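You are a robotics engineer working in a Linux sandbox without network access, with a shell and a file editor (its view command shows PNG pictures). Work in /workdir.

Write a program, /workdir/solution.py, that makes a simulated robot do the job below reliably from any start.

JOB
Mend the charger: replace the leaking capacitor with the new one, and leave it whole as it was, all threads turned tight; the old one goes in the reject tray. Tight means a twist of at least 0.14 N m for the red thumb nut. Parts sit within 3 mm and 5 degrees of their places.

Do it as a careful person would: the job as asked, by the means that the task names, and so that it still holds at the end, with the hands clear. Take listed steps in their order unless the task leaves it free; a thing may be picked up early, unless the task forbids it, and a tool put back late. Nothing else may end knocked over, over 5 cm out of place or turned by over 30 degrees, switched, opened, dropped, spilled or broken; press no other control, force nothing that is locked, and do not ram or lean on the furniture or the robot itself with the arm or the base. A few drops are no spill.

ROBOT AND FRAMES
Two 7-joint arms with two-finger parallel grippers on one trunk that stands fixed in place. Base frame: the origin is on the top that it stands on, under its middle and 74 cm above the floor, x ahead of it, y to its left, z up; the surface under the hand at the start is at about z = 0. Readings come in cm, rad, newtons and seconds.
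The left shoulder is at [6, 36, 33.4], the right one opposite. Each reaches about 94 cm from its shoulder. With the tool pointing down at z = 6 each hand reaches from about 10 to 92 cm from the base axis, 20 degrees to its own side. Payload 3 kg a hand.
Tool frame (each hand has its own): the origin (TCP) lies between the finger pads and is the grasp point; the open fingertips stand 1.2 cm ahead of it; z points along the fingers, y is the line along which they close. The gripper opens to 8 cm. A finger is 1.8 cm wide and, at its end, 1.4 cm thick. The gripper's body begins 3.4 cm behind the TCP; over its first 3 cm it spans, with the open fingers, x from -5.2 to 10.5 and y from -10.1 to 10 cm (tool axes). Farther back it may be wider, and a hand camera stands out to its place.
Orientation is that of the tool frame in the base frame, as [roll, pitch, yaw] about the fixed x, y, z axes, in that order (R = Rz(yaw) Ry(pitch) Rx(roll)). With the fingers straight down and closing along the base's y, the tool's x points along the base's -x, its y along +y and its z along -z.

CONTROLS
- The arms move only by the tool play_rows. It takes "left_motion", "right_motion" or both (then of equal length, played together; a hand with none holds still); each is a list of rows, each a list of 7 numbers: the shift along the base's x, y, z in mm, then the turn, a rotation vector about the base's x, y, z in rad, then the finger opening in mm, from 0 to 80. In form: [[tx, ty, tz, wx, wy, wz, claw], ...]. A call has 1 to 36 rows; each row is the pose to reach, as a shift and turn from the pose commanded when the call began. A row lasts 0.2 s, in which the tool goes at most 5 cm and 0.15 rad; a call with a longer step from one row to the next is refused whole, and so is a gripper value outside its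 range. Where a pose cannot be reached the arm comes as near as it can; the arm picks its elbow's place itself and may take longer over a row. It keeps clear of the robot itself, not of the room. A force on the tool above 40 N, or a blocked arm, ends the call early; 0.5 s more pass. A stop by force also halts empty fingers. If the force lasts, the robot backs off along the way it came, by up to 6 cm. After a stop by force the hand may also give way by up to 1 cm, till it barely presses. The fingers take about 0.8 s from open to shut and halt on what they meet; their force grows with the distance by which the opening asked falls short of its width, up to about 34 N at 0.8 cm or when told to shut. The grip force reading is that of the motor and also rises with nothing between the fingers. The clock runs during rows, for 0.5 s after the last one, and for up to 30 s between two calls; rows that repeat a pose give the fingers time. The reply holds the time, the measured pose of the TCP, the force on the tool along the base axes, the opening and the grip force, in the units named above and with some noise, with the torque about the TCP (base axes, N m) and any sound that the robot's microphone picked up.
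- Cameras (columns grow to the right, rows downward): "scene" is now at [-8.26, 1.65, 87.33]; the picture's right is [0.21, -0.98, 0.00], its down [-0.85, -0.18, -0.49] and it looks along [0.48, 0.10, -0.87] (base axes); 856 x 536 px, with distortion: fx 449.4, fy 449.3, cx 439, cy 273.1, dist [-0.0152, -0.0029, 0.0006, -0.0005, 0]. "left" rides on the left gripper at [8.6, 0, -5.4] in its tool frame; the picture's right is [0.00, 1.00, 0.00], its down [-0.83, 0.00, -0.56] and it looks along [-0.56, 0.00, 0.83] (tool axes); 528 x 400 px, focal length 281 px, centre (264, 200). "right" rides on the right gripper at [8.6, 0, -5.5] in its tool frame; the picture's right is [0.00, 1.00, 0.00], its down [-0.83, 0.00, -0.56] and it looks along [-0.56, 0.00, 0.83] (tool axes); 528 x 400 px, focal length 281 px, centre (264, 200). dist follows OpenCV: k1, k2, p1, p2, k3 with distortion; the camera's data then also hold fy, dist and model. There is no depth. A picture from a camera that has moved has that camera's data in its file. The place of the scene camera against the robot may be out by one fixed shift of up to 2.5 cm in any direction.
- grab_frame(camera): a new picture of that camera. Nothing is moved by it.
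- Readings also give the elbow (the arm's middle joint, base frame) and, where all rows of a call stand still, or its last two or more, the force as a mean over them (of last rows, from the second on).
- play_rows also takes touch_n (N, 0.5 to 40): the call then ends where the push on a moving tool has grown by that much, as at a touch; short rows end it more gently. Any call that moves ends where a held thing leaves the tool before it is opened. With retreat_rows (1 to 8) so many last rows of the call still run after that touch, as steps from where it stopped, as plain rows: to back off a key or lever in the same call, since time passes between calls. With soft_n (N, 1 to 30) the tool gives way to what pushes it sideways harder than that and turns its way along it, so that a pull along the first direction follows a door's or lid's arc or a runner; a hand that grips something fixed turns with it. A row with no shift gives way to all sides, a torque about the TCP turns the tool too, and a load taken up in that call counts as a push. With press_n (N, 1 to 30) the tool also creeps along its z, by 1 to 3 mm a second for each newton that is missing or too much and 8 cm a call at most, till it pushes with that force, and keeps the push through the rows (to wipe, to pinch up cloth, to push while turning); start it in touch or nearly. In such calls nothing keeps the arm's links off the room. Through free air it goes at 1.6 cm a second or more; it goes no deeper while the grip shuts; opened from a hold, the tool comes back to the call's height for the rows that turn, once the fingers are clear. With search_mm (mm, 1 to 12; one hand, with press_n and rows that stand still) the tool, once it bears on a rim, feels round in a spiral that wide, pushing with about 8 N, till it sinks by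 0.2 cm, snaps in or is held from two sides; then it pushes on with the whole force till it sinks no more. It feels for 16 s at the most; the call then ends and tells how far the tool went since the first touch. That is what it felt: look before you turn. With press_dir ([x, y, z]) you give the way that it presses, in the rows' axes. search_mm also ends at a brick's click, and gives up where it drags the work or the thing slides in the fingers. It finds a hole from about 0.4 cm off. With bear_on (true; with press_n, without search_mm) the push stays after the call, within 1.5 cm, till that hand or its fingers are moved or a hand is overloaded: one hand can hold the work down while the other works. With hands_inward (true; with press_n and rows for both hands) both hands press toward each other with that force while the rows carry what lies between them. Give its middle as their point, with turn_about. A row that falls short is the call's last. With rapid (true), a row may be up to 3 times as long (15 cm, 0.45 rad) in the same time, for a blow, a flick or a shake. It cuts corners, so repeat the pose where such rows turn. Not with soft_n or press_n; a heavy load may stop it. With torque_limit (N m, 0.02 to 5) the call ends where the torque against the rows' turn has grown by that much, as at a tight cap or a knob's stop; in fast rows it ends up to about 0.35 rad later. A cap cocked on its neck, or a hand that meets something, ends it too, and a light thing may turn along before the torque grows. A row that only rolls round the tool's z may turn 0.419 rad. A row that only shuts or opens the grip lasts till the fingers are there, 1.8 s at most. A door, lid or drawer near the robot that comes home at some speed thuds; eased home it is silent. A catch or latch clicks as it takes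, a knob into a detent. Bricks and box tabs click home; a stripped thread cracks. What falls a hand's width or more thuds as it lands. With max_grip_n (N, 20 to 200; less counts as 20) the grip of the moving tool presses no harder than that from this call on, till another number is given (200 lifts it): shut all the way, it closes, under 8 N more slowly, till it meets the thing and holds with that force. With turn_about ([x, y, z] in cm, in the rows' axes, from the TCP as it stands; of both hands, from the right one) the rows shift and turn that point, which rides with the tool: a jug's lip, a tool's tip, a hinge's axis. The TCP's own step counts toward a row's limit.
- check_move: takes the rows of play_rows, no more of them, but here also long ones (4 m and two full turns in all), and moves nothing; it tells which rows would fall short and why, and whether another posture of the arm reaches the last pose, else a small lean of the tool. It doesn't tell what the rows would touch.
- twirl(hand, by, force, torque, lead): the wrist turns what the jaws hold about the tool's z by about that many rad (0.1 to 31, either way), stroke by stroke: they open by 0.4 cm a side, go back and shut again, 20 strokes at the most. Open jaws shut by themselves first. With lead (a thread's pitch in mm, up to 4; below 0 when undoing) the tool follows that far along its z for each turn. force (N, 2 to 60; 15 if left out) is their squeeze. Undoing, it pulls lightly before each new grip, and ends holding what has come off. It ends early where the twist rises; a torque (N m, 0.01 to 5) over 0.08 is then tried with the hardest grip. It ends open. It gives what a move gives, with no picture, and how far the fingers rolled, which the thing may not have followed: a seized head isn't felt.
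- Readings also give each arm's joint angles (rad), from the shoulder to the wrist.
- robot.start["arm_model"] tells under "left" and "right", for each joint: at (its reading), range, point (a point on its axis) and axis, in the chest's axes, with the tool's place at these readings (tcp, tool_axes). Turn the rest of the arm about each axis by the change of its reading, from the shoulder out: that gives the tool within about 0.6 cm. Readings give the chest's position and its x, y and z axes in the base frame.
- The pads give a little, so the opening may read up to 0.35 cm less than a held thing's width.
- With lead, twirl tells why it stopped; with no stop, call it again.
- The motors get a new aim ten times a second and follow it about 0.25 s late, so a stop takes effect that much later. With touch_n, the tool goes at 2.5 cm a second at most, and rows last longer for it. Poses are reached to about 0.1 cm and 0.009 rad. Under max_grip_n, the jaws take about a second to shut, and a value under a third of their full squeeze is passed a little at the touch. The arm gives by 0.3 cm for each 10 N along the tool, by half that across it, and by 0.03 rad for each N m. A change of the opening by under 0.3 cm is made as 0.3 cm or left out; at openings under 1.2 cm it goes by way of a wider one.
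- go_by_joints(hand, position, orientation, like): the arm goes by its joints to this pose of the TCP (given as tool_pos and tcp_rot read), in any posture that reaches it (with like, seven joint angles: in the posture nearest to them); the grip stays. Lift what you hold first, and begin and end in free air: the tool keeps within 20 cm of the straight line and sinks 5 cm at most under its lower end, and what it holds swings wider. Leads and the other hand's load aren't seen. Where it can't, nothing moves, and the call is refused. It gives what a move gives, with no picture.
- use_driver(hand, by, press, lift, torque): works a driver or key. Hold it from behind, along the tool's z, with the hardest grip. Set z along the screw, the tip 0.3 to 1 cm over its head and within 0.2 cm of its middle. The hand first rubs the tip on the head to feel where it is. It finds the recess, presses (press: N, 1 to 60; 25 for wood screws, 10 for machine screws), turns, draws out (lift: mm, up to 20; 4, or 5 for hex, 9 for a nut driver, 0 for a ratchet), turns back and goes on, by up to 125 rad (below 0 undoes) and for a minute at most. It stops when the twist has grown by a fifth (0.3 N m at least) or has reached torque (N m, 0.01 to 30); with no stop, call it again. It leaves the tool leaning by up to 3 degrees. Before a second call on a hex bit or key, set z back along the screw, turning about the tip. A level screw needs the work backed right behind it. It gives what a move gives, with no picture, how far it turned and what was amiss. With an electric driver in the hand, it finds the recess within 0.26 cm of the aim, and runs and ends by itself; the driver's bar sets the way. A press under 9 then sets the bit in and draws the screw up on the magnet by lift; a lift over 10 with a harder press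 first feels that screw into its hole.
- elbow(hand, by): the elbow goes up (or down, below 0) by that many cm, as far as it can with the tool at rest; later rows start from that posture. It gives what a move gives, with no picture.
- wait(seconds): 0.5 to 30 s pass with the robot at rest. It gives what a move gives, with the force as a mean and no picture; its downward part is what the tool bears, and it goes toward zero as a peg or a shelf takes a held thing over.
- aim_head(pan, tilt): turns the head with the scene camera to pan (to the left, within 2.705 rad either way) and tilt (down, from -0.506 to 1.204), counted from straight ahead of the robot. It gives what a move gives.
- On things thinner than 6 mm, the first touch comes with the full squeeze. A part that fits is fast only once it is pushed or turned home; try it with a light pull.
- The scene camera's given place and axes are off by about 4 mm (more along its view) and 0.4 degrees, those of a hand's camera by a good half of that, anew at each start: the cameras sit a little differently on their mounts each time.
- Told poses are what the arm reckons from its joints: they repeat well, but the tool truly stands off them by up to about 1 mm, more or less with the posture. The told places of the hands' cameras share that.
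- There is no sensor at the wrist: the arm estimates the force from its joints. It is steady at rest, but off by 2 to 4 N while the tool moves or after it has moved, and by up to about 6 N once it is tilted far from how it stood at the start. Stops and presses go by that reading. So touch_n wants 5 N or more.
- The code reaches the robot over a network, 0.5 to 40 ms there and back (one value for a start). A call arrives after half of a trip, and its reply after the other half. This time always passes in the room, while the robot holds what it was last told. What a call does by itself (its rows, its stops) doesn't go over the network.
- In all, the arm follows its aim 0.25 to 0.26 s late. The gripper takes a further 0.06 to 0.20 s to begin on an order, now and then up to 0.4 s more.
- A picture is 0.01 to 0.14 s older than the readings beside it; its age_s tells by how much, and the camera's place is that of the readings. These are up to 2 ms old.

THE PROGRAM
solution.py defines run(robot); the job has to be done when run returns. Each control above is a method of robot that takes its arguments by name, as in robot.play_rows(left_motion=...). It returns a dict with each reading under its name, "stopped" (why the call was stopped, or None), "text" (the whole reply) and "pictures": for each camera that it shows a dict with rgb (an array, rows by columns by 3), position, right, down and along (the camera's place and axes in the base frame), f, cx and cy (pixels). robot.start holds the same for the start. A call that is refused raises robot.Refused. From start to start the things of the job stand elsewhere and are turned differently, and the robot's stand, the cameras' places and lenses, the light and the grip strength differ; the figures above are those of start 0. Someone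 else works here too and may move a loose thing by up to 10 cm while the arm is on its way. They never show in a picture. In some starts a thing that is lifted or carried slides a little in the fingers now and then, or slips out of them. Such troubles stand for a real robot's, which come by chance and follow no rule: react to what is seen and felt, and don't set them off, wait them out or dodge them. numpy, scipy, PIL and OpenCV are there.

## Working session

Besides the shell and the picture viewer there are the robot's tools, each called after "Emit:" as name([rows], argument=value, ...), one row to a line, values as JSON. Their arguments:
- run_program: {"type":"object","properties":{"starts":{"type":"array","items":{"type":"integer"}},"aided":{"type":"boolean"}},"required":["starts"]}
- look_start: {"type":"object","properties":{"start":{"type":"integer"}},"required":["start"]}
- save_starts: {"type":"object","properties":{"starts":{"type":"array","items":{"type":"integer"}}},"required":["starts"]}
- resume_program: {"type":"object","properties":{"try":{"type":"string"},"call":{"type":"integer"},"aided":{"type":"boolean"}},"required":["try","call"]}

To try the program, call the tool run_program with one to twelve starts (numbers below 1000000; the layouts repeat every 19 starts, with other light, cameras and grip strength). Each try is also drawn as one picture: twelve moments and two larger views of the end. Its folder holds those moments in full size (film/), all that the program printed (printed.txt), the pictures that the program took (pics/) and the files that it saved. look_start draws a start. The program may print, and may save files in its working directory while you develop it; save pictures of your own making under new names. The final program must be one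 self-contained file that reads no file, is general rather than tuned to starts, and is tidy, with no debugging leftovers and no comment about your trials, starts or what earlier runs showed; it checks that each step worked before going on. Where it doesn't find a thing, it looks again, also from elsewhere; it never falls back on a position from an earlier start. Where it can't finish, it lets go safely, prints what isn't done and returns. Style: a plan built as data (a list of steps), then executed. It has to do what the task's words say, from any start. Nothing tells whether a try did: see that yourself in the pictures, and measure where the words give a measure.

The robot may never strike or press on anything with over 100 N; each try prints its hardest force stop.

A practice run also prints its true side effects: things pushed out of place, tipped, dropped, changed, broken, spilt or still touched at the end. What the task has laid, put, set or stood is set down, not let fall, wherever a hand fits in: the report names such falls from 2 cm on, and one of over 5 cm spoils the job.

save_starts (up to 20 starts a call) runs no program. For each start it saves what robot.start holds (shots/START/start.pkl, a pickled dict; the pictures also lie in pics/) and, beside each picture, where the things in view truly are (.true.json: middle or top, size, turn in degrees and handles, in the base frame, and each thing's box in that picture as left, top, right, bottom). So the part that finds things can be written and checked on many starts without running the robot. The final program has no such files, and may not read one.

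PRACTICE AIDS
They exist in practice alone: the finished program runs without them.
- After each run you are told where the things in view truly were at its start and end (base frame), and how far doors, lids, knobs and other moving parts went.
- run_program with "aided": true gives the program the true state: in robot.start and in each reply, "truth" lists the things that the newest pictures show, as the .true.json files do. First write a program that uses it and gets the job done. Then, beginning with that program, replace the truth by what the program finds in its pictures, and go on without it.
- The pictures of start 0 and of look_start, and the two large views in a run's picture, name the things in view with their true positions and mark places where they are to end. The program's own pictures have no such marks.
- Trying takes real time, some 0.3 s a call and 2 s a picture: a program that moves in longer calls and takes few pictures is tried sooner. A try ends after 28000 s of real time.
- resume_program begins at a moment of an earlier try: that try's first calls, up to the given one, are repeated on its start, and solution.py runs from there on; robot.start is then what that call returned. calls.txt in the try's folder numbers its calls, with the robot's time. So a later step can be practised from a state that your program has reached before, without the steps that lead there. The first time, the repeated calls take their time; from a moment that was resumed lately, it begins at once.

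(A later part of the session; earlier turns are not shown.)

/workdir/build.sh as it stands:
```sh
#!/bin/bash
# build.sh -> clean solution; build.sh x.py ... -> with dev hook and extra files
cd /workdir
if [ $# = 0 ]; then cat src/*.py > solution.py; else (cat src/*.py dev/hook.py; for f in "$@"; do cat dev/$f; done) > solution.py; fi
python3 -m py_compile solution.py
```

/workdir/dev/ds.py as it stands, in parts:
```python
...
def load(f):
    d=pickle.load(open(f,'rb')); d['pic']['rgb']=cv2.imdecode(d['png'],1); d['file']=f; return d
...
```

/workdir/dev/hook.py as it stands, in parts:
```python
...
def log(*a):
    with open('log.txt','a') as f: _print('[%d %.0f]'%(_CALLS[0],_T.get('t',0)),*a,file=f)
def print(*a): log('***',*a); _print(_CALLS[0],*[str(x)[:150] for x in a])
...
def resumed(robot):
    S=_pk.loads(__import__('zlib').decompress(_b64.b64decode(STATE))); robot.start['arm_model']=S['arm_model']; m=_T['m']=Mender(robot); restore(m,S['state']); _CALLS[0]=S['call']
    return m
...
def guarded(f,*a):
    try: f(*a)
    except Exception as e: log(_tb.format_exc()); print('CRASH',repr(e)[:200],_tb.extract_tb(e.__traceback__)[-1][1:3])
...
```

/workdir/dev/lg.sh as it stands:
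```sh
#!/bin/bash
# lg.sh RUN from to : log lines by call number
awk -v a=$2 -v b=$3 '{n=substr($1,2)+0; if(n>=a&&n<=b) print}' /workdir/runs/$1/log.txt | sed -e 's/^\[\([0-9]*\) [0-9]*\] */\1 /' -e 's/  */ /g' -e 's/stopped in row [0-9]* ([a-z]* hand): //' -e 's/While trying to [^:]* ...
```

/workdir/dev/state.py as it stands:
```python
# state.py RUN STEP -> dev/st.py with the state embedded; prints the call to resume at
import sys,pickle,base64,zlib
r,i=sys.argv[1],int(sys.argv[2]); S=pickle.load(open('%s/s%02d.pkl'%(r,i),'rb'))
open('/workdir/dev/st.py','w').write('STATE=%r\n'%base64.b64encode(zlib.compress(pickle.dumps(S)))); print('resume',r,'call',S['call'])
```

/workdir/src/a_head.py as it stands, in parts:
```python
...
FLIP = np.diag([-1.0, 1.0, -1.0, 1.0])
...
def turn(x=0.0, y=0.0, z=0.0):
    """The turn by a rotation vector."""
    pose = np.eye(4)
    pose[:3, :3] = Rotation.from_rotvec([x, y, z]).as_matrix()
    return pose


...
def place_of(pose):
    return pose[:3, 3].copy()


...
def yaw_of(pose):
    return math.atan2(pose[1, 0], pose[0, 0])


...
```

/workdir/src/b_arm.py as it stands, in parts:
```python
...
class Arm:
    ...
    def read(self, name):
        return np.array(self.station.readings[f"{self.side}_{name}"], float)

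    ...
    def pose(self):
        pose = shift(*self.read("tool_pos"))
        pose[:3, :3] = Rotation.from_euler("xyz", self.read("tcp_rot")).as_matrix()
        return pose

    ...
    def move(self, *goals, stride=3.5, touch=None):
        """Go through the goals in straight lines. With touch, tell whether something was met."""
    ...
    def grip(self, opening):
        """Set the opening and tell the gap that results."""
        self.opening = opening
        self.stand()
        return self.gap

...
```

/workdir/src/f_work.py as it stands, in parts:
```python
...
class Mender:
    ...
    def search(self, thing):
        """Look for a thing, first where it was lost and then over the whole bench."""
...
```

Emit:
run_program(starts=[21,30,31,33,34,36,37,39,45,46,47,51], aided=true)

```text
start 21: the program ran to its end; ended at 1267 s after 586 calls; force stops 0; side effects: none; picture: runs/035_start21/film.png
truly, at the start (base frame, cm): regulator board middle [32.8, 15.0, 7.9], turned -90.0 degrees; slotted guard middle [32.8, 15.0, 9.5], turned -90.0 degrees; new capacitor middle [25.0, -8.4, 1.5], turned 135.0 degrees; red thumb nut middle [32.8, 20.8, 10.9], turned -90.0 degrees; red thumb nut middle [32.8, 9.2, 10.9], turned -90.0 degrees; leaking capacitor middle [32.8, 15.0, 4.2], turned -90.0 degrees; reject tray top [41.8, -3.3, 0.4], turned 97.0 degrees; charger leaflet middle [59.4, 10.4, 13.3], turned -90.0 degrees; reject tray middle [41.8, -3.3, 1.4], turned -83.0 degrees; charger middle [36.0, 15.0, 5.6], turned -90.0 degrees
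truly, at the end (base frame, cm): regulator board middle [32.6, 15.1, 7.9], turned -89.0 degrees; spacer sleeve middle [32.6, 20.8, 8.5], turned -91.0 degrees; spacer sleeve middle [32.8, 9.2, 8.5], turned -90.0 degrees; slotted guard middle [32.6, 15.1, 9.5], turned -89.0 degrees; new capacitor middle [32.7, 14.9, 4.2], turned 91.0 degrees; red thumb nut middle [32.6, 20.8, 10.9], turned 76.0 degrees; red thumb nut middle [36.4, -17.9, 1.0], turned -95.0 degrees; leaking capacitor middle [42.7, -4.0, 1.9], turned -71.0 degrees; reject tray top [41.8, -3.3, 0.4], turned 97.0 degrees; wiring chart middle [64.9, -48.0, 13.3], turned -90.0 degrees; red plug middle [36.3, -26.2, 0.7], turned -20.0 degrees; white plug middle [25.0, -25.4, 0.7], turned -20.0 degrees; black plug middle [28.7, -24.2, 0.7], turned -20.0 degrees; yellow plug middle [32.6, -23.4, 0.7], turned -20.0 degrees
57 While trying to undo the first thumb nut: the first nut was not seen in the fingers.
259 While trying to put the board back: the board slipped out of the fingers.
429 While trying to turn the first thumb nut tight: the first nut slipped out of the fingers.
478 While trying to turn the first thumb nut tight: the first nut is nowhere to be seen.
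499 While trying to turn the first thumb nut tight: go_by_joints was refused: it found no way there; nothing moved.
582 While trying to turn the first thumb nut tight: the first nut was not seen clearly.
582 Not done: turn the first thumb nut tight; take the hands away.

start 30: the program ran to its end; ended at 1230 s after 461 calls; force stops 0; side effects: none; picture: runs/035_start30/film.png
truly, at the start (base frame, cm): regulator board middle [32.8, 15.0, 7.9], turned -90.0 degrees; slotted guard middle [32.8, 15.0, 9.5], turned -90.0 degrees; new capacitor middle [11.5, 0.7, 1.5], turned 174.0 degrees; red thumb nut middle [32.8, 20.8, 10.9], turned -90.0 degrees; red thumb nut middle [32.8, 9.2, 10.9], turned -90.0 degrees; leaking capacitor middle [32.8, 15.0, 4.2], turned -90.0 degrees; reject tray top [38.2, -5.0, 0.4], turned 86.0 degrees; charger leaflet middle [58.7, 7.9, 13.3], turned -91.0 degrees; charger middle [36.0, 15.0, 5.6], turned -90.0 degrees; reject tray middle [38.2, -5.0, 1.4], turned -94.0 degrees; red plug middle [36.3, -26.2, 0.7], turned -20.0 degrees
truly, at the end (base frame, cm): regulator board middle [32.8, 15.1, 7.9], turned -90.0 degrees; spacer sleeve middle [32.8, 9.3, 8.5], turned -92.0 degrees; slotted guard middle [32.8, 15.0, 9.4], turned -90.0 degrees; new capacitor middle [32.7, 15.0, 4.2], turned 90.0 degrees; red thumb nut middle [32.7, 20.8, 10.9], turned 75.0 degrees; red thumb nut middle [32.7, 9.2, 10.9], turned 17.0 degrees; leaking capacitor middle [40.0, -4.2, 1.9], turned 0.0 degrees; reject tray top [38.2, -5.0, 0.4], turned 86.0 degrees; wiring chart middle [64.9, -48.0, 13.3], turned -90.0 degrees; red plug middle [36.3, -26.2, 0.7], turned -20.0 degrees; white plug middle [25.0, -25.4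, 0.7], turned -20.0 degrees; black plug middle [28.7, -24.2, 0.7], turned -20.0 degrees; yellow plug middle [32.6, -23.4, 0.7], turned -20.0 degrees
461 The charger is mended.

start 31: the program ran to its end; ended at 924 s after 426 calls; force stops 0; side effects: power nut is still touched; picture: runs/035_start31/film.png
truly, at the start (base frame, cm): regulator board middle [32.8, 20.0, 7.9], turned -90.0 degrees; spacer sleeve middle [32.8, 25.8, 8.5], turned -90.0 degrees; slotted guard middle [32.8, 20.0, 9.5], turned -90.0 degrees; new capacitor middle [23.8, 24.5, 1.5], turned -41.0 degrees; red thumb nut middle [32.8, 25.8, 10.9], turned -90.0 degrees; red thumb nut middle [32.8, 14.2, 10.9], turned -90.0 degrees; leaking capacitor middle [32.8, 20.0, 4.2], turned -90.0 degrees; reject tray top [43.1, -0.6, 0.4], turned 95.0 degrees; charger leaflet middle [61.9, 18.5, 13.3], turned -86.0 degrees; reject tray middle [43.1, -0.6, 1.4], turned -85.0 degrees; charger middle [36.0, 20.0, 5.6], turned -90.0 degrees; capacitor holder middle [30.6, -0.7, 0.6], turned -75.0 degrees
truly, at the end (base frame, cm): regulator board middle [32.7, 20.1, 7.9], turned -90.0 degrees; slotted guard middle [32.8, 20.1, 9.5], turned -90.0 degrees; new capacitor middle [32.8, 20.0, 4.2], turned 90.0 degrees; red thumb nut middle [28.0, -11.9, 17.3], turned -143.0 degrees; red thumb nut middle [26.1, -7.0, 0.7], turned 132.0 degrees; reject tray top [43.1, -0.6, 0.4], turned 95.0 degrees; black plug middle [28.7, -19.2, 0.7], turned -20.0 degrees; yellow plug middle [32.6, -18.4, 0.7], turned -20.0 degrees; white plug middle [25.0, -20.4, 0.7], turned -20.0 degrees; capacitor holder middle [30.6, -0.7, 0.6], turned -75.0 degrees; red plug middle [36.3, -21.2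, 0.7], turned -20.0 degrees; reject tray middle [43.1, -0.6, 1.4], turned -85.0 degrees; charger middle [36.0, 20.0, 5.6], turned -90.0 degrees; wiring chart middle [64.9, -43.0, 13.3], turned -90.0 degrees
381 While trying to turn the second thumb nut tight: the second nut is not where it was.
408 While trying to turn the second thumb nut tight: the second nut was not seen in the fingers.
411 While trying to turn the second thumb nut tight: the second nut was not seen in the fingers.
414 While trying to turn the second thumb nut tight: the second nut was not seen in the fingers.
414 Not done: turn the second thumb nut tight; turn the first thumb nut tight; take the hands away.
417 While trying to let go: the second nut was not seen in the fingers.
420 While trying to let go: the second nut was not seen in the fingers.
423 While trying to let go: the second nut was not seen in the fingers.
426 While trying to let go: the second nut was not seen in the fingers.

start 33: the program ran to its end; ended at 1281 s after 497 calls; force stops 0; side effects: none; picture: runs/035_start33/film.png
truly, at the start (base frame, cm): regulator board middle [32.8, 15.0, 7.9], turned -90.0 degrees; slotted guard middle [32.8, 15.0, 9.5], turned -90.0 degrees; new capacitor middle [17.6, -0.6, 1.5], turned 77.0 degrees; red thumb nut middle [32.8, 20.8, 10.9], turned -90.0 degrees; red thumb nut middle [32.8, 9.2, 10.9], turned -90.0 degrees; leaking capacitor middle [32.8, 15.0, 4.2], turned -90.0 degrees; reject tray top [39.7, -8.2, 0.4], turned 112.0 degrees; charger leaflet middle [57.8, 15.6, 13.3], turned -89.0 degrees; reject tray middle [39.7, -8.2, 1.4], turned -68.0 degrees; charger middle [36.0, 15.0, 5.6], turned -90.0 degrees; red plug middle [36.3, -26.2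, 0.7], turned -20.0 degrees; capacitor holder middle [28.4, 0.1, 0.6], turned -88.0 degrees; yellow plug middle [32.6, -23.4, 0.7], turned -20.0 degrees
truly, at the end (base frame, cm): regulator board middle [32.7, 15.0, 7.9], turned -89.0 degrees; spacer sleeve middle [32.7, 9.2, 8.5], turned -89.0 degrees; slotted guard middle [32.7, 15.0, 9.4], turned -90.0 degrees; new capacitor middle [32.7, 15.0, 4.2], turned 91.0 degrees; red thumb nut middle [32.6, 20.7, 10.9], turned 78.0 degrees; red thumb nut middle [32.7, 9.1, 10.9], turned 32.0 degrees; leaking capacitor middle [41.1, -8.9, 1.9], turned -58.0 degrees; reject tray top [39.7, -8.2, 0.4], turned 112.0 degrees; wiring chart middle [64.9, -48.0, 13.3], turned -90.0 degrees; red plug middle [36.3, -26.2, 0.7], turned -20.0 degrees; white plug middle [25.0, -25.4, 0.7], turned -20.0 degrees; black plug middle [28.7, -24.2, 0.7], turned -20.0 degrees; yellow plug middle [32.6, -23.4, 0.7], turned -20.0 degrees
212 While trying to plug in the new capacitor: the new capacitor is not where it was.
497 The charger is mended.

start 34: the program ran to its end; ended at 792 s after 358 calls; force stops 0; side effects: none; picture: runs/035_start34/film.png
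truly, at the start (base frame, cm): regulator board middle [32.8, 15.0, 7.9], turned -90.0 degrees; slotted guard middle [32.8, 15.0, 9.5], turned -90.0 degrees; new capacitor middle [22.9, 23.0, 1.5], turned 166.0 degrees; red thumb nut middle [32.8, 20.8, 10.9], turned -90.0 degrees; red thumb nut middle [32.8, 9.2, 10.9], turned -90.0 degrees; leaking capacitor middle [32.8, 15.0, 4.2], turned -90.0 degrees; reject tray top [39.6, -2.8, 0.4], turned 90.0 degrees; charger leaflet middle [59.5, 20.5, 13.3], turned -83.0 degrees; reject tray middle [39.6, -2.8, 1.4], turned -90.0 degrees; charger middle [36.0, 15.0, 5.6], turned -90.0 degrees
truly, at the end (base frame, cm): regulator board middle [8.4, -3.8, 1.3], turned -98.0 degrees; spacer sleeve middle [25.1, -12.9, 1.6], turned -90.0 degrees; spacer sleeve middle [30.1, -1.9, 1.6], turned -90.0 degrees; slotted guard middle [15.1, 17.2, 0.8], turned -90.0 degrees; new capacitor middle [32.7, 15.0, 4.2], turned 91.0 degrees; red thumb nut middle [40.2, -12.4, 1.0], turned -172.0 degrees; red thumb nut middle [33.0, -14.1, 0.7], turned 84.0 degrees; leaking capacitor middle [41.2, -1.9, 1.9], turned 9.0 degrees; reject tray top [39.6, -2.8, 0.4], turned 90.0 degrees; wiring chart middle [64.9, -48.0, 13.3], turned -90.0 degrees; red plug middle [36.3, -26.2, 0.7], turned -20.0 degrees; white plug middle [25.0, -25.4, 0.7], turned -20.0 degrees; black plug middle [28.7, -24.2, 0.7], turned -20.0 degrees; yellow plug middle [32.6, -23.4, 0.7], turned -20.0 degrees
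87 While trying to undo the second thumb nut: the second nut slipped out of the fingers.
107 While trying to undo the second thumb nut: the second nut slipped out of the fingers.
134 While trying to undo the second thumb nut: the second nut was not seen in the fingers.
329 While trying to put the board back: the board is not where it was.
342 While trying to put the board back: neither hand can get at the board.
349 While trying to put the board back: neither hand can get at the board.
355 While trying to put the board back: neither hand can get at the board.
355 Not done: put the board back; put the second sleeve back; put the first sleeve back; put the guard back; turn the second thumb nut tight; turn the fir

start 36: the program ran to its end; ended at 1228 s after 451 calls; force stops 0; side effects: none; picture: runs/035_start36/film.png
truly, at the start (base frame, cm): regulator board middle [32.8, 15.0, 7.9], turned -90.0 degrees; slotted guard middle [32.8, 15.0, 9.5], turned -90.0 degrees; new capacitor middle [24.1, -9.1, 1.5], turned 48.0 degrees; red thumb nut middle [32.8, 20.8, 10.9], turned -90.0 degrees; red thumb nut middle [32.8, 9.2, 10.9], turned -90.0 degrees; leaking capacitor middle [32.8, 15.0, 4.2], turned -90.0 degrees; reject tray top [39.2, -6.0, 0.4], turned 101.0 degrees; charger leaflet middle [60.6, 20.9, 13.3], turned -97.0 degrees; charger middle [36.0, 15.0, 5.6], turned -90.0 degrees; wiring chart middle [64.9, -48.0, 13.3], turned -90.0 degrees
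truly, at the end (base frame, cm): regulator board middle [32.8, 15.1, 7.9], turned -90.0 degrees; spacer sleeve middle [32.7, 9.3, 8.5], turned -88.0 degrees; slotted guard middle [32.8, 15.1, 9.4], turned -90.0 degrees; new capacitor middle [32.7, 15.0, 4.2], turned 90.0 degrees; red thumb nut middle [32.8, 20.8, 10.9], turned 74.0 degrees; red thumb nut middle [32.7, 9.2, 10.9], turned 28.0 degrees; leaking capacitor middle [40.3, -4.7, 1.9], turned 21.0 degrees; reject tray top [39.2, -6.0, 0.4], turned 101.0 degrees; wiring chart middle [64.9, -48.0, 13.3], turned -90.0 degrees; red plug middle [36.3, -26.2, 0.7], turned -20.0 degrees; white plug middle [25.0, -25.4, 0.7], turned -20.0 degrees; black plug middle [28.7, -24.2, 0.7], turned -20.0 degrees; yellow plug middle [32.6, -23.4, 0.7], turned -20.0 degrees
451 The charger is mended.

start 37: the program ran to its end; ended at 1215 s after 457 calls; force stops 0; side effects: none; picture: runs/035_start37/film.png
truly, at the start (base frame, cm): regulator board middle [32.8, 20.0, 7.9], turned -90.0 degrees; slotted guard middle [32.8, 20.0, 9.5], turned -90.0 degrees; new capacitor middle [28.3, -4.9, 1.5], turned 101.0 degrees; red thumb nut middle [32.8, 25.8, 10.9], turned -90.0 degrees; red thumb nut middle [32.8, 14.2, 10.9], turned -90.0 degrees; leaking capacitor middle [32.8, 20.0, 4.2], turned -90.0 degrees; reject tray top [38.5, 1.6, 0.4], turned 95.0 degrees; charger leaflet middle [58.0, 10.7, 13.3], turned -82.0 degrees; reject tray middle [38.5, 1.6, 1.4], turned -85.0 degrees
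truly, at the end (base frame, cm): regulator board middle [32.8, 20.1, 7.9], turned -90.0 degrees; spacer sleeve middle [32.8, 25.9, 8.5], turned -90.0 degrees; slotted guard middle [32.8, 20.1, 9.4], turned -91.0 degrees; new capacitor middle [32.8, 20.0, 4.2], turned 90.0 degrees; red thumb nut middle [32.8, 25.8, 10.9], turned 58.0 degrees; red thumb nut middle [32.8, 14.2, 10.9], turned 44.0 degrees; leaking capacitor middle [37.5, 0.3, 1.9], turned 14.0 degrees; reject tray top [38.5, 1.6, 0.4], turned 95.0 degrees; wiring chart middle [64.9, -43.0, 13.3], turned -90.0 degrees
457 The charger is mended.

start 39: the program ran to its end; ended at 603 s after 208 calls; force stops 0; side effects: leaking capacitor is still touched; picture: runs/035_start39/film.png
truly, at the start (base frame, cm): regulator board middle [22.8, 15.0, 7.9], turned -90.0 degrees; slotted guard middle [22.8, 15.0, 9.5], turned -90.0 degrees; new capacitor middle [12.3, 9.3, 1.5], turned 173.0 degrees; red thumb nut middle [22.8, 20.8, 10.9], turned -90.0 degrees; red thumb nut middle [22.8, 9.2, 10.9], turned -90.0 degrees; leaking capacitor middle [22.8, 15.0, 4.2], turned -90.0 degrees; reject tray top [34.2, -1.0, 0.4], turned 89.0 degrees; charger leaflet middle [51.0, 14.0, 13.3], turned -89.0 degrees; reject tray middle [34.2, -1.0, 1.4], turned -91.0 degrees; charger middle [26.0, 15.0, 5.6], turned -90.0 degrees; capacitor holder middle [17.8, -5.0, 0.6], turned -72.0 degrees
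truly, at the end (base frame, cm): regulator board middle [28.1, -16.1, 2.9], turned -90.0 degrees; spacer sleeve middle [12.0, -3.1, 1.6], turned -30.0 degrees; spacer sleeve middle [25.1, -5.1, 1.6], turned -89.0 degrees; slotted guard middle [28.0, -16.1, 0.8], turned -90.0 degrees; new capacitor middle [12.3, 9.3, 1.5], turned 173.0 degrees; red thumb nut middle [17.0, 1.8, 0.7], turned 144.0 degrees; red thumb nut middle [23.0, 0.0, 0.7], turned 100.0 degrees; leaking capacitor middle [39.3, -24.0, 27.1], turned -125.0 degrees; reject tray top [34.2, -1.0, 0.4], turned 89.0 degrees; red plug middle [26.3, -26.2, 0.7], turned -20.0 degrees; yellow plug middle [22.6, -23.4, 0.7], turned -20.0 degrees; black plug middle [18.7, -24.2, 0.7], turned -20.0 degrees; wiring chart middle [54.9, -48.0, 13.3], turned -90.0 degrees; reject tray middle [34.2, -1.0, 1.4], turned -91.0 degrees; white plug middle [15.0, -25.4, 0.7], turned -20.0 degrees; capacitor holder middle [17.8, -5.0, 0.6], turned -72.0 degrees
191 While trying to put the leaking capacitor in the reject tray: go_by_joints was refused: it found no way there; nothing moved.
193 While trying to put the leaking capacitor in the reject tray: go_by_joints was refused: it found no way there; nothing moved.
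194 While trying to put the leaking capacitor in the reject tray: go_by_joints was refused: it found no way there; nothing moved.
195 While trying to put the leaking capacitor in the reject tray: go_by_joints was refused: it found no way there; nothing moved.
195 Not done: put the leaking capacitor in the reject tray; plug in the new capacitor; put the board back; put the second sleeve back; put the first sleev
197 While trying to let go: go_by_joints was refused: it found no way there; nothing moved.
198 While trying to let go: go_by_joints was refused: it found no way there; nothing moved.
199 While trying to let go: go_by_joints was refused: it found no way there; nothing moved.
200 While trying to let go: go_by_joints was refused: it found no way there; nothing moved.

start 45: the program ran to its end; ended at 1254 s after 471 calls; force stops 0; side effects: none; picture: runs/035_start45/film.png
truly, at the start (base frame, cm): regulator board middle [32.8, 15.0, 7.9], turned -90.0 degrees; slotted guard middle [32.8, 15.0, 9.5], turned -90.0 degrees; new capacitor middle [18.4, 9.8, 1.5], turned 77.0 degrees; red thumb nut middle [32.8, 20.8, 10.9], turned -90.0 degrees; red thumb nut middle [32.8, 9.2, 10.9], turned -90.0 degrees; leaking capacitor middle [32.8, 15.0, 4.2], turned -90.0 degrees; reject tray top [40.2, -3.4, 0.4], turned 89.0 degrees; charger leaflet middle [59.1, 11.1, 13.3], turned -85.0 degrees; reject tray middle [40.2, -3.4, 1.4], turned -91.0 degrees; charger middle [36.0, 15.0, 5.6], turned -90.0 degrees; capacitor holder middle [30.5, 0.4, 0.6], turned -102.0 degrees; yellow plug middle [32.6, -23.4, 0.7], turned -20.0 degrees; red plug middle [36.3, -26.2, 0.7], turned -20.0 degrees
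truly, at the end (base frame, cm): regulator board middle [32.6, 15.1, 7.9], turned -90.0 degrees; spacer sleeve middle [32.7, 20.8, 8.5], turned -85.0 degrees; slotted guard middle [32.6, 14.9, 9.4], turned -91.0 degrees; new capacitor middle [32.6, 15.0, 4.2], turned 90.0 degrees; red thumb nut middle [32.7, 20.8, 10.9], turned 76.0 degrees; red thumb nut middle [32.6, 9.2, 10.9], turned 15.0 degrees; leaking capacitor middle [39.6, -3.1, 1.9], turned 104.0 degrees; reject tray top [40.2, -3.4, 0.4], turned 89.0 degrees; wiring chart middle [64.9, -48.0, 13.3], turned -90.0 degrees; red plug middle [36.3, -26.2, 0.7], turned -20.0 degrees; white plug middle [25.0, -25.4, 0.7], turned -20.0 degrees; black plug middle [28.7, -24.2, 0.7], turned -20.0 degrees; yellow plug middle [32.6, -23.4, 0.7], turned -20.0 degrees
471 The charger is mended.

start 46: the program ran to its end; ended at 1263 s after 480 calls; force stops 0; side effects: none; picture: runs/035_start46/film.png
truly, at the start (base frame, cm): regulator board middle [27.8, 20.0, 7.9], turned -90.0 degrees; slotted guard middle [27.8, 20.0, 9.5], turned -90.0 degrees; new capacitor middle [11.7, 13.9, 1.5], turned -145.0 degrees; red thumb nut middle [27.8, 25.8, 10.9], turned -90.0 degrees; red thumb nut middle [27.8, 14.2, 10.9], turned -90.0 degrees; leaking capacitor middle [27.8, 20.0, 4.2], turned -90.0 degrees; reject tray top [32.8, 2.9, 0.4], turned 95.0 degrees; charger leaflet middle [53.2, 13.8, 13.3], turned -98.0 degrees; reject tray middle [32.8, 2.9, 1.4], turned -85.0 degrees; charger middle [31.0, 20.0, 5.6], turned -90.0 degrees
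truly, at the end (base frame, cm): regulator board middle [27.8, 20.1, 7.9], turned -90.0 degrees; spacer sleeve middle [27.8, 25.9, 8.5], turned -91.0 degrees; slotted guard middle [27.8, 20.1, 9.4], turned -90.0 degrees; new capacitor middle [27.8, 20.1, 4.2], turned 90.0 degrees; red thumb nut middle [27.7, 25.8, 10.9], turned 77.0 degrees; red thumb nut middle [27.7, 14.2, 10.9], turned -13.0 degrees; leaking capacitor middle [33.5, 1.5, 1.9], turned -79.0 degrees; reject tray top [32.9, 2.9, 0.4], turned 95.0 degrees; wiring chart middle [59.9, -43.0, 13.3], turned -90.0 degrees
480 The charger is mended.

start 47: the program ran to its end; ended at 1412 s after 577 calls; force stops 1, the hardest at 40 N; side effects: none; picture: runs/035_start47/film.png
truly, at the start (base frame, cm): regulator board middle [32.8, 25.0, 7.9], turned -90.0 degrees; spacer sleeve middle [32.8, 30.8, 8.5], turned -90.0 degrees; slotted guard middle [32.8, 25.0, 9.5], turned -90.0 degrees; new capacitor middle [20.2, 21.4, 1.5], turned 86.0 degrees; red thumb nut middle [32.8, 30.8, 10.9], turned -90.0 degrees; red thumb nut middle [32.8, 19.2, 10.9], turned -90.0 degrees; leaking capacitor middle [32.8, 25.0, 4.2], turned -90.0 degrees; reject tray top [39.5, 6.7, 0.4], turned 72.0 degrees; charger leaflet middle [61.2, 26.4, 13.3], turned -93.0 degrees; charger middle [36.0, 25.0, 5.6], turned -90.0 degrees; reject tray middle [39.5, 6.7, 1.4], turned -108.0 degrees
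truly, at the end (base frame, cm): regulator board middle [32.6, 25.0, 7.9], turned -90.0 degrees; slotted guard middle [32.6, 25.0, 9.4], turned -91.0 degrees; new capacitor middle [32.6, 25.0, 4.2], turned 90.0 degrees; red thumb nut middle [32.6, 30.7, 10.9], turned 62.0 degrees; red thumb nut middle [32.6, 19.1, 10.9], turned 62.0 degrees; leaking capacitor middle [41.0, 7.0, 1.9], turned -8.0 degrees; reject tray top [39.5, 6.7, 0.4], turned 72.0 degrees; wiring chart middle [64.9, -38.0, 13.3], turned -90.0 degrees
123 While trying to lift off the first sleeve: the first sleeve slipped out of the fingers.
210 While trying to put the leaking capacitor in the reject tray: the old capacitor slipped out of the fingers.
577 The charger is mended.

start 51: the program ran to its end; ended at 1308 s after 486 calls; force stops 0; side effects: none; picture: runs/035_start51/film.png
truly, at the start (base frame, cm): regulator board middle [27.8, 25.0, 7.9], turned -90.0 degrees; slotted guard middle [27.8, 25.0, 9.5], turned -90.0 degrees; new capacitor middle [36.6, 43.4, 1.5], turned -31.0 degrees; red thumb nut middle [27.8, 30.8, 10.9], turned -90.0 degrees; red thumb nut middle [27.8, 19.2, 10.9], turned -90.0 degrees; leaking capacitor middle [27.8, 25.0, 4.2], turned -90.0 degrees; reject tray top [32.1, 5.7, 0.4], turned 87.0 degrees; charger leaflet middle [54.2, 20.5, 13.3], turned -100.0 degrees; charger middle [31.0, 25.0, 5.6], turned -90.0 degrees
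truly, at the end (base frame, cm): regulator board middle [27.7, 25.0, 7.9], turned -89.0 degrees; slotted guard middle [27.6, 25.0, 9.4], turned -90.0 degrees; new capacitor middle [27.7, 25.0, 4.2], turned 90.0 degrees; red thumb nut middle [27.7, 30.8, 10.9], turned 79.0 degrees; red thumb nut middle [27.7, 19.2, 10.9], turned 76.0 degrees; leaking capacitor middle [31.4, 6.0, 1.9], turned 102.0 degrees; reject tray top [32.2, 5.7, 0.4], turned 87.0 degrees; wiring chart middle [59.9, -38.0, 13.3], turned -90.0 degrees
486 The charger is mended.
```

```bash
cd /workdir; grep -h "wring" runs/035*/log.txt | sed 's/\/[0-9.]*//g' | cut -c1-140; grep -h "heard" runs/035*/log.txt | sed 's/.*heard/heard/' | cut -c1-22 | sort | uniq -c; dev/lg.sh 035_start30 385 470 200 | grep -v "^.* elbow" | head -24
```

```text
[416 1032]    wring 0.30 0.14 0.20 0.17 0.45 0.38 0.27 0.35 0.44 0.12 0.22 0.21 0.23 0.07 -0.08 0.05 0.09 idle 0.07
[401 1013]    wring 0.48 0.25 0.15 0.32 0.28 0.32 0.52 0.63 0.44 0.55 0.33 0.24 0.32 0.20 0.10 -0.03 0.24 idle 0.06
[457 1222]    wring 0.33 0.34 0.29 0.22 0.08 -0.12 0.30 0.44 0.43 0.51 0.39 0.24 0.22 0.17 0.19 0.12 0.10 idle 0.12
[434 1062]    wring 0.39 0.19 0.26 0.34 0.30 0.18 0.46 0.35 0.37 0.10 0.29 0.17 -0.07 -0.02 -0.12 -0.11 0.30 idle 0.00
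[493 1272]    wring 0.25 -0.07 0.04 0.23 0.29 0.30 0.36 0.26 0.26 0.22 0.08 0.13 0.10 0.11 -0.01 -0.38 0.13 idle 0.07
[393 1009]    wring 0.33 0.09 0.21 0.12 0.02 0.16 0.22 0.28 0.24 0.28 0.29 0.32 -0.15 0.00 -0.05 -0.21 0.01 idle -0.03
[447 1219]    wring 0.33 -0.24 0.10 -0.03 0.22 0.10 0.25 0.37 0.29 0.07 0.31 0.09 0.11 -0.06 0.00 -0.13 -0.21 idle -0.02
[396 999]    wring 0.34 0.14 -0.01 -0.11 -0.15 0.12 0.24 0.24 0.21 0.24 0.33 0.44 0.15 0.22 0.20 0.12 0.05 idle -0.01
[453 1207]    wring 0.31 0.16 0.21 0.25 0.18 0.22 0.25 0.09 0.06 -0.03 -0.24 -0.06 0.23 0.42 0.22 0.26 0.28 idle -0.01
[411 1037]    wring 0.34 0.11 0.18 0.15 0.29 0.28 0.19 0.23 0.35 0.12 0.19 0.06 -0.02 -0.28 -0.20 -0.33 0.06 idle -0.08
[467 1246]    wring 0.30 -0.08 -0.18 -0.13 -0.23 0.01 0.08 0.14 0.18 0.32 0.24 0.24 0.24 0.32 0.13 0.13 0.01 idle -0.04
[421 1048]    wring 0.40 0.01 0.29 0.10 0.11 0.37 0.31 0.29 0.41 0.24 0.08 0.12 -0.04 0.14 -0.16 -0.11 0.20 idle -0.07
[476 1254]    wring 0.35 0.24 0.28 0.06 0.14 0.29 0.28 0.33 0.33 0.13 0.30 -0.05 0.02 -0.03 -0.01 -0.21 0.16 idle -0.04
[514 1190]    wring 0.31 0.20 0.05 0.15 0.03 0.10 0.23 0.38 0.25 0.44 0.35 0.31 0.29 0.22 0.32 0.17 0.23 idle 0.05
[573 1404]    wring 0.34 0.11 0.07 -0.03 0.02 0.15 0.35 0.44 0.26 0.45 0.38 0.32 0.33 0.28 0.25 0.20 0.06 idle 0.04
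[424 1081]    wring 0.31 0.03 0.19 0.15 0.15 0.31 -0.01 0.19 0.16 0.24 0.04 0.03 0.07 -0.11 -0.29 -0.20 0.04 idle -0.10
[482 1299]    wring 0.32 0.07 0.07 -0.01 0.09 0.24 0.18 0.19 0.16 0.06 0.14 -0.12 0.07 -0.09 -0.17 -0.32 0.18 idle -0.11
     12 heard: pop 
     10 heard: snap | stopped 
      1 heard: snap | stops so
      2 heard: thud | stopped 
401 wring 0.48 0.25/2.00 0.15/2.00 0.32/2.00 0.28/2.00 0.32/2.00 0.52/2.00 0.63/2.00 0.44/2.04 0.55/2.07 0.33/2.11 0.24/2.11 0.32/2.11 0.20/2.11 0.10/2.07 -0.03/2.00 0.24/2.00 idle 0.06
402 STEP 16 turn the first thumb nut tight j [0.9 0.5 0.2 0.3]
405 find first nut [27.02 -4.81 0.68] yaw90.1 err[ 0.12 0.19 -0.02] true 87.0/0
406 choose_grasp right True [27.02 -4.81 1.45] yaw90 cost0.0
409 confirm first nut d[-0.01 -0.03 0. ] dyaw0.1 s0.93
413 take hold[0.01 0. 1.48] rot[ 0.1 0. -0. ] gap2.11
417 find charger [36.07 15.21 5.6 ] yaw90.0 err[ 0.17 0.21 -0. ] true -90.0/0
419 gauge hold[-0. -0.04 1.51] rot[ 0.1 -0. 0. ] s0.00 [32.88 9.46 13.98] yaw89.9 tilt0.2 err[ 0.08 0.16 -0.02] true 86.0/1
419 confirm charger d[-0.06 0.04 0. ] dyaw0.3 s0.81
422 play_rows z12.23 F [-0.6, -0.7, 1.5] gap 2.11 TOUCH 
422 slide_home first nut left 0.49 F[-0.6 -0.7 1.5]
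425 twirl z11.93 F [-0.3, -0.5, 0.1] gap 3.37 fingers rolled: 18.675 | strokes: 7 T[-0.09, -0.04, 0.17]
428 twirl z11.62 F [-0.3, -0.2, -0.1] gap 3.4 fingers rolled: 18.675 | strokes: 7 T[-0.05, -0.07, 0.18]
430 twirl z11.70 F [-0.3, -0.6, -0.9] gap 3.4 fingers rolled: 1.117 | strokes: 3 | stopped: the twist at the wrist rose to the torque asked for T[0.12, 0.08, 0.19]
457 wring 0.33 0.34/2.11 0.29/2.11 0.22/2.07 0.08/2.04 -0.12/2.00 0.30/2.00 0.44/2.00 0.43/2.00 0.51/2.00 0.39/2.00 0.24/2.04 0.22/2.07 0.17/2.11 0.19/2.11 0.12/2.11 0.10/2.11 idle 0.12
458 STEP 17 take the hands away j [ 1.3 0.2 -0.3 0. ]
461 *** The charger is mended.
```

View /workdir/runs/035_start30/film.png

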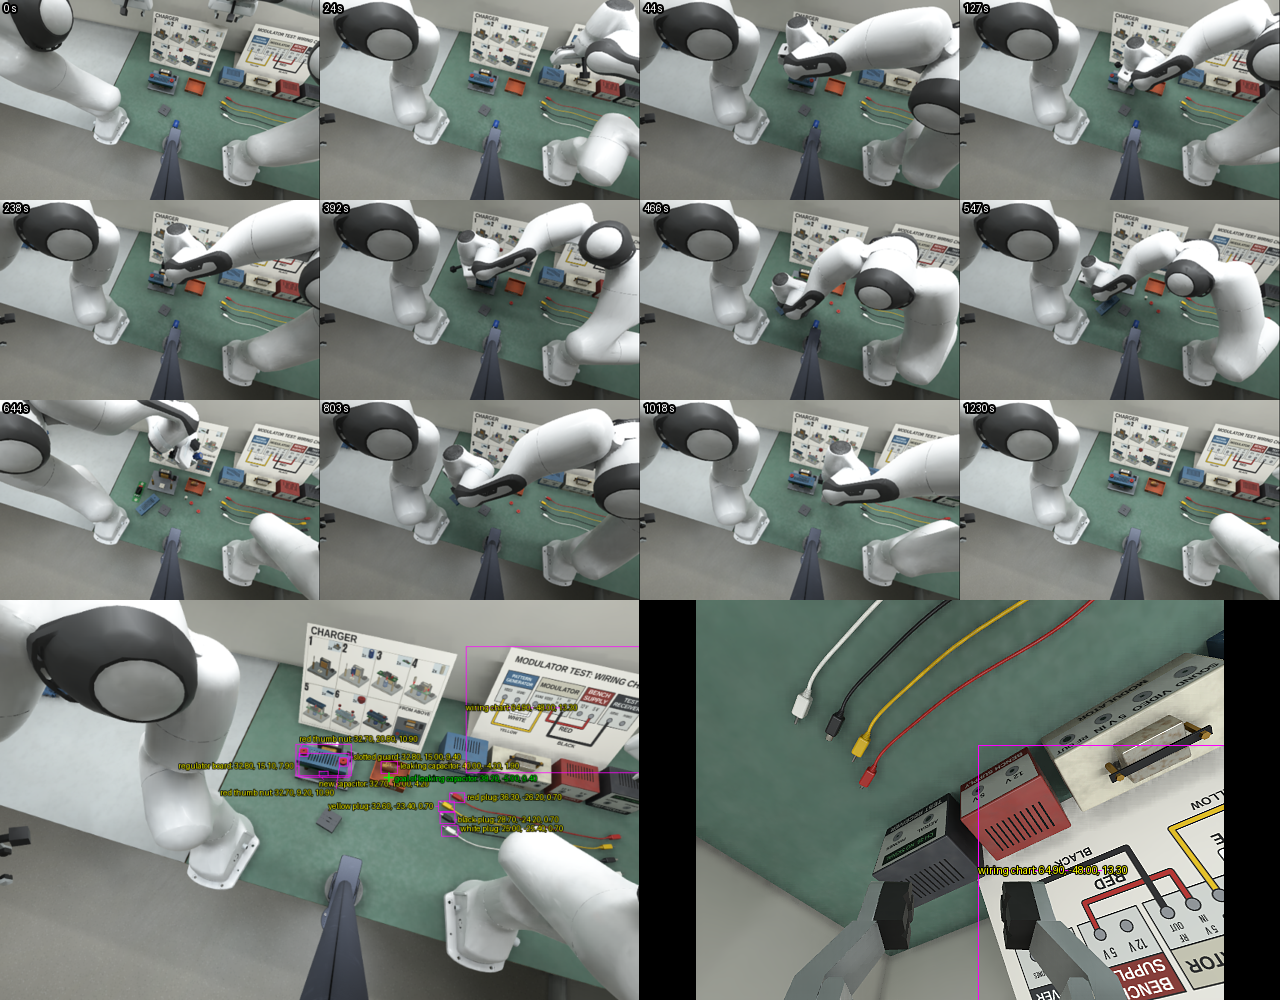

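```bash
cd /workdir && cat > dev/nuts.py <<'E'
import re,glob,sys,pickle,numpy as np
for r in sorted(glob.glob('runs/%s*'%sys.argv[1])):
    L=open(r+'/log.txt').read(); V=[pickle.load(open(f,'rb')) for f in sorted(glob.glob(r+'/v*.pkl'))]
    for st in(15,16):
        m=re.search(r'STEP %d .*?(?=STEP|\Z)'%st,L,re.S)
        if not m or 'wring' not in m.group(0): continue
        s=m.group(0); y=re.findall(r'gauge hold.*true (\S+)/',s)[-1]; ro=re.findall(r'fingers rolled: (\S+)',s)
        w=re.findall(r'\[(\d+) \d+\] +wring (\S+) (.*) idle (\S+)',s); c=int(w[-1][0])
        fin=[t['yaw'] for v in V if v['call']>c for t in v['truth'] or [] if t['name']=='red thumb nut' and t['centre'][2]<11.2 and t['centre'][2]>10.5]
        T=[x.split('/') for x in w[-1][2].split()]
        print(r[-2:],st,'placed',y,'rolled %.1f'%sum(map(float,ro)),len(ro),'later',fin[:3],'wrings',len(w),' '.join('%d'%round(100*(float(g)-2)) for t,g in T))
E
python3 dev/nuts.py 035
```

```text
21 15 placed 132.0 rolled 38.1 3 later [76.0, 76.0, 76.0] wrings 1 -2 -2 -2 -1 -1 -1 0 4 8 8 10 9 8 5 0 -3
30 15 placed 130.0 rolled 38.1 3 later [75.0, 75.0, 75.0] wrings 1 0 0 0 0 0 0 0 4 7 11 11 11 11 7 0 0
30 16 placed 86.0 rolled 38.5 3 later [] wrings 1 11 11 7 4 0 0 0 0 0 0 4 7 11 11 11 11
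33 15 placed 131.0 rolled 38.4 3 later [78.0, 78.0, 78.0] wrings 1 -2 -2 -2 -2 -2 -2 1 8 11 11 11 8 5 1 -2 -2
33 16 placed 87.0 rolled 39.5 3 later [] wrings 1 1 -2 -2 -2 -2 -2 1 5 8 8 11 8 8 5 -2 -2
36 15 placed 130.0 rolled 38.1 3 later [74.0, 74.0, 74.0] wrings 1 -2 -2 -2 -2 -2 0 0 2 8 10 10 10 10 5 0 -2
36 16 placed 84.0 rolled 38.3 3 later [] wrings 1 -2 -5 -5 -2 -2 -2 -2 0 5 8 10 10 10 8 2 -2
37 15 placed 113.0 rolled 38.6 3 later [58.0, 58.0, 58.0] wrings 1 10 8 5 0 -2 -2 -2 -2 -2 0 0 5 8 10 10 10
37 16 placed 101.0 rolled 38.8 3 later [] wrings 1 5 5 5 8 10 10 10 10 5 0 -2 -2 0 0 5 8
45 15 placed 131.0 rolled 37.4 3 later [76.0, 76.0, 76.0] wrings 1 0 0 0 0 0 0 2 5 9 9 11 9 7 3 -2 -4
45 16 placed 87.0 rolled 39.0 3 later [] wrings 1 9 7 3 -2 -4 -4 -4 -4 -2 0 2 5 9 11 11 9
46 15 placed 129.0 rolled 37.8 3 later [77.0, 77.0, 77.0] wrings 1 -2 -2 -2 -2 -2 -2 1 5 9 9 9 9 5 1 -2 -2
46 16 placed 41.0 rolled 38.4 3 later [] wrings 1 -2 -2 -2 -2 -2 -2 1 5 9 9 9 9 5 1 -2 -2
47 15 placed 113.0 rolled 38.3 3 later [61.0, 61.0, 61.0] wrings 1 10 8 4 -1 -1 -1 -1 -1 -1 -1 4 8 10 12 12 10
47 16 placed 132.0 rolled 37.8 3 later [] wrings 1 10 8 4 -1 -1 -1 -1 -1 -1 2 6 10 10 12 10 10
51 15 placed 131.0 rolled 39.2 3 later [76.0, 76.0, 76.0] wrings 1 -5 -5 -2 -2 -2 -2 -2 2 5 8 8 8 8 5 -2 -5
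51 16 placed 133.0 rolled 37.3 3 later [] wrings 1 -5 -2 -2 -2 -2 -2 -2 2 5 8 8 8 8 5 -2 -5
```

```bash
cd /workdir && sed -n 428,434p runs/035_start30/calls.txt | cut -c1-150; grep -n twirl runs/035_start36/calls.txt | tail -2 | cut -c1-100; sed -n 420,423p runs/035_start36/calls.txt | cut -c1-100; python3 dev/state.py runs/035_start30 16; cat > dev/d9.py <<'E'
def run(robot): guarded(exp,robot)
def exp(robot):
    m=resumed(robot); a=m.right; a.load=None; a.opening=3.4
    def say(tag):
        r=robot.grab_frame(camera='right'); p=a.pose
        n=min([t for t in r['truth'] if t['name']=='red thumb nut'],key=lambda t:math.dist(t['centre'],place_of(p)))
        log(tag,'hand %.0f nut %s T %.2f gap %.2f'%(math.degrees(yaw_of(p@FLIP)),n['yaw'],a.read('torque')[2],a.gap))
    say('start')
    for s in [-.12]*6+[.04,.04]: a.move(a.pose@turn(z=s))
    say('idle'); a.grip(0.); say('grip')
    for i in range(16): a.move(a.pose@turn(z=.08)); say('w')
    a.grip(3.4); say('open')
    a.grip(0.)
    for i in range(12): a.move(a.pose@turn(z=-.08)); say('undo')
E
./build.sh st.py d9.py
```

```text
428 1173.4 s twirl
429 1178.5 s play_rows
430 1193.3 s twirl
431 1196.0 s play_rows
432 1196.9 s play_rows
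433 1197.8 s play_rows
434 1198.7 s play_rows
418:418 1171.6 s twirl
420:420 1193.5 s twirl
420 1193.5 s twirl
421 1194.7 s play_rows
422 1195.6 s play_rows
423 1196.5 s play_rows
resume runs/035_start30 call 402
```

Emit:
resume_program(try="runs/035_start30", call=431, aided=true)

```text
start 30: the program ran to its end; ended at 1233 s after 71 calls; force stops 0; side effects: power nut is still touched; picture: runs/036_start30/film.png
truly, at the start (base frame, cm): regulator board middle [32.8, 15.0, 7.9], turned -90.0 degrees; slotted guard middle [32.8, 15.0, 9.5], turned -90.0 degrees; new capacitor middle [11.5, 0.7, 1.5], turned 174.0 degrees; red thumb nut middle [32.8, 20.8, 10.9], turned -90.0 degrees; red thumb nut middle [32.8, 9.2, 10.9], turned -90.0 degrees; leaking capacitor middle [32.8, 15.0, 4.2], turned -90.0 degrees; reject tray top [38.2, -5.0, 0.4], turned 86.0 degrees; charger leaflet middle [58.7, 7.9, 13.3], turned -91.0 degrees; charger middle [36.0, 15.0, 5.6], turned -90.0 degrees; reject tray middle [38.2, -5.0, 1.4], turned -94.0 degrees; red plug middle [36.3, -26.2, 0.7], turned -20.0 degrees
truly, at the end (base frame, cm): regulator board middle [32.8, 15.1, 7.9], turned -90.0 degrees; spacer sleeve middle [32.8, 9.3, 8.5], turned -92.0 degrees; slotted guard middle [32.8, 15.0, 9.5], turned -90.0 degrees; new capacitor middle [32.7, 15.0, 4.2], turned 90.0 degrees; red thumb nut middle [32.7, 20.8, 10.9], turned 75.0 degrees; red thumb nut middle [32.7, 9.2, 10.9], turned 38.0 degrees; leaking capacitor middle [40.0, -4.2, 1.9], turned 0.0 degrees; reject tray top [38.2, -5.0, 0.4], turned 86.0 degrees; charger middle [35.9, 15.0, 5.6], turned -90.0 degrees; capacitor holder middle [18.3, 9.2, 0.6], turned -107.0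 degrees; reject tray middle [38.2, -5.0, 1.4], turned -94.0 degrees; charger leaflet middle [58.7, 7.9, 13.3], turned -91.0 degrees; yellow plug middle [32.6, -23.4, 0.7], turned -20.0 degrees; black plug middle [28.7, -24.2, 0.7], turned -20.0 degrees; white plug middle [25.0, -25.4, 0.7], turned -20.0 degrees; red plug middle [36.3, -26.2, 0.7], turned -20.0 degrees
```

Emit:
resume_program(try="runs/035_start36", call=421, aided=true)

```text
start 36: the program ran to its end; ended at 1232 s after 71 calls; force stops 0; side effects: power nut is still touched; picture: runs/037_start36/film.png
truly, at the start (base frame, cm): regulator board middle [32.8, 15.0, 7.9], turned -90.0 degrees; slotted guard middle [32.8, 15.0, 9.5], turned -90.0 degrees; new capacitor middle [24.1, -9.1, 1.5], turned 48.0 degrees; red thumb nut middle [32.8, 20.8, 10.9], turned -90.0 degrees; red thumb nut middle [32.8, 9.2, 10.9], turned -90.0 degrees; leaking capacitor middle [32.8, 15.0, 4.2], turned -90.0 degrees; reject tray top [39.2, -6.0, 0.4], turned 101.0 degrees; charger leaflet middle [60.6, 20.9, 13.3], turned -97.0 degrees; charger middle [36.0, 15.0, 5.6], turned -90.0 degrees; wiring chart middle [64.9, -48.0, 13.3], turned -90.0 degrees
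truly, at the end (base frame, cm): regulator board middle [32.8, 15.1, 7.9], turned -90.0 degrees; spacer sleeve middle [32.8, 9.3, 8.5], turned -88.0 degrees; slotted guard middle [32.8, 15.1, 9.5], turned -90.0 degrees; new capacitor middle [32.7, 15.0, 4.2], turned 90.0 degrees; red thumb nut middle [32.8, 20.8, 10.9], turned 74.0 degrees; red thumb nut middle [32.7, 9.2, 11.0], turned 84.0 degrees; reject tray top [39.2, -6.0, 0.4], turned 101.0 degrees; charger middle [35.9, 15.0, 5.6], turned -90.0 degrees; capacitor holder middle [22.0, 3.6, 0.6], turned -93.0 degrees; reject tray middle [39.2, -6.0, 1.4], turned -79.0 degrees; charger leaflet middle [60.6, 20.9, 13.3], turned -97.0 degrees; yellow plug middle [32.6, -23.4, 0.7], turned -20.0 degrees; black plug middle [28.7, -24.2, 0.7], turned -20.0 degrees; white plug middle [25.0, -25.4, 0.7], turned -20.0 degrees; red plug middle [36.3, -26.2, 0.7], turned -20.0 degrees
```

```bash
cd /workdir && paste <(cut -d']' -f2 runs/036_start30/log.txt) <(cut -d']' -f2 runs/037_start36/log.txt)
```

```text
 start hand 90 nut 33.0 T 0.10 gap 3.40	 start hand 90 nut 52.0 T -0.05 gap 3.30
 idle hand 127 nut 33.0 T 0.20 gap 3.40	 idle hand 127 nut 52.0 T -0.03 gap 3.30
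 grip hand 127 nut 33.0 T 0.14 gap 2.11	 grip hand 127 nut 53.0 T -0.08 gap 2.02
 w hand 122 nut 33.0 T 0.25 gap 2.11	 w hand 122 nut 53.0 T -0.09 gap 2.00
 w hand 118 nut 33.0 T 0.26 gap 2.11	 w hand 118 nut 51.0 T 0.21 gap 1.98
 w hand 113 nut 33.0 T 0.25 gap 2.07	 w hand 114 nut 47.0 T 0.18 gap 1.98
 w hand 108 nut 33.0 T 0.16 gap 2.04	 w hand 109 nut 43.0 T 0.21 gap 1.98
 w hand 104 nut 33.0 T -0.06 gap 2.00	 w hand 105 nut 39.0 T 0.17 gap 1.98
 w hand 100 nut 33.0 T 0.30 gap 2.00	 w hand 100 nut 35.0 T 0.10 gap 2.00
 w hand 95 nut 29.0 T 0.21 gap 2.00	 w hand 96 nut 31.0 T 0.35 gap 2.00
 w hand 91 nut 25.0 T 0.44 gap 2.00	 w hand 91 nut 28.0 T 0.37 gap 2.00
 w hand 87 nut 21.0 T 0.31 gap 2.00	 w hand 86 nut 27.0 T 0.36 gap 2.05
 w hand 82 nut 18.0 T 0.57 gap 2.00	 w hand 82 nut 27.0 T 0.17 gap 2.08
 w hand 77 nut 17.0 T 0.69 gap 2.04	 w hand 77 nut 27.0 T 0.14 gap 2.10
 w hand 73 nut 17.0 T 0.47 gap 2.07	 w hand 72 nut 27.0 T 0.17 gap 2.10
 w hand 68 nut 17.0 T 0.29 gap 2.11	 w hand 67 nut 27.0 T 0.09 gap 2.10
 w hand 63 nut 17.0 T 0.21 gap 2.11	 w hand 63 nut 27.0 T 0.05 gap 2.10
 w hand 58 nut 16.0 T 0.18 gap 2.11	 w hand 58 nut 27.0 T -0.10 gap 2.05
 w hand 53 nut 16.0 T 0.03 gap 2.11	 w hand 53 nut 27.0 T -0.34 gap 2.00
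 open hand 53 nut 16.0 T 0.03 gap 3.40	 open hand 53 nut 27.0 T -0.15 gap 3.40
 undo hand 58 nut 17.0 T -0.08 gap 2.11	 undo hand 58 nut 31.0 T -0.21 gap 2.00
 undo hand 62 nut 17.0 T 0.21 gap 2.11	 undo hand 62 nut 36.0 T -0.41 gap 2.00
 undo hand 67 nut 17.0 T 0.07 gap 2.11	 undo hand 67 nut 40.0 T -0.37 gap 2.00
 undo hand 72 nut 17.0 T 0.05 gap 2.07	 undo hand 72 nut 45.0 T -0.16 gap 2.00
 undo hand 76 nut 17.0 T 0.07 gap 2.04	 undo hand 76 nut 50.0 T -0.34 gap 2.00
 undo hand 81 nut 17.0 T 0.12 gap 2.00	 undo hand 81 nut 55.0 T -0.14 gap 2.00
 undo hand 85 nut 17.0 T -0.07 gap 2.00	 undo hand 86 nut 60.0 T -0.28 gap 2.00
 undo hand 90 nut 20.0 T -0.11 gap 2.00	 undo hand 90 nut 65.0 T -0.15 gap 2.00
 undo hand 94 nut 25.0 T 0.01 gap 2.00	 undo hand 95 nut 70.0 T -0.31 gap 2.00
 undo hand 99 nut 29.0 T -0.10 gap 2.00	 undo hand 99 nut 75.0 T -0.18 gap 1.98
 undo hand 104 nut 34.0 T -0.04 gap 2.00	 undo hand 104 nut 80.0 T -0.37 gap 1.98
 undo hand 108 nut 38.0 T 0.05 gap 2.00	 undo hand 108 nut 84.0 T -0.02 gap 1.98
```

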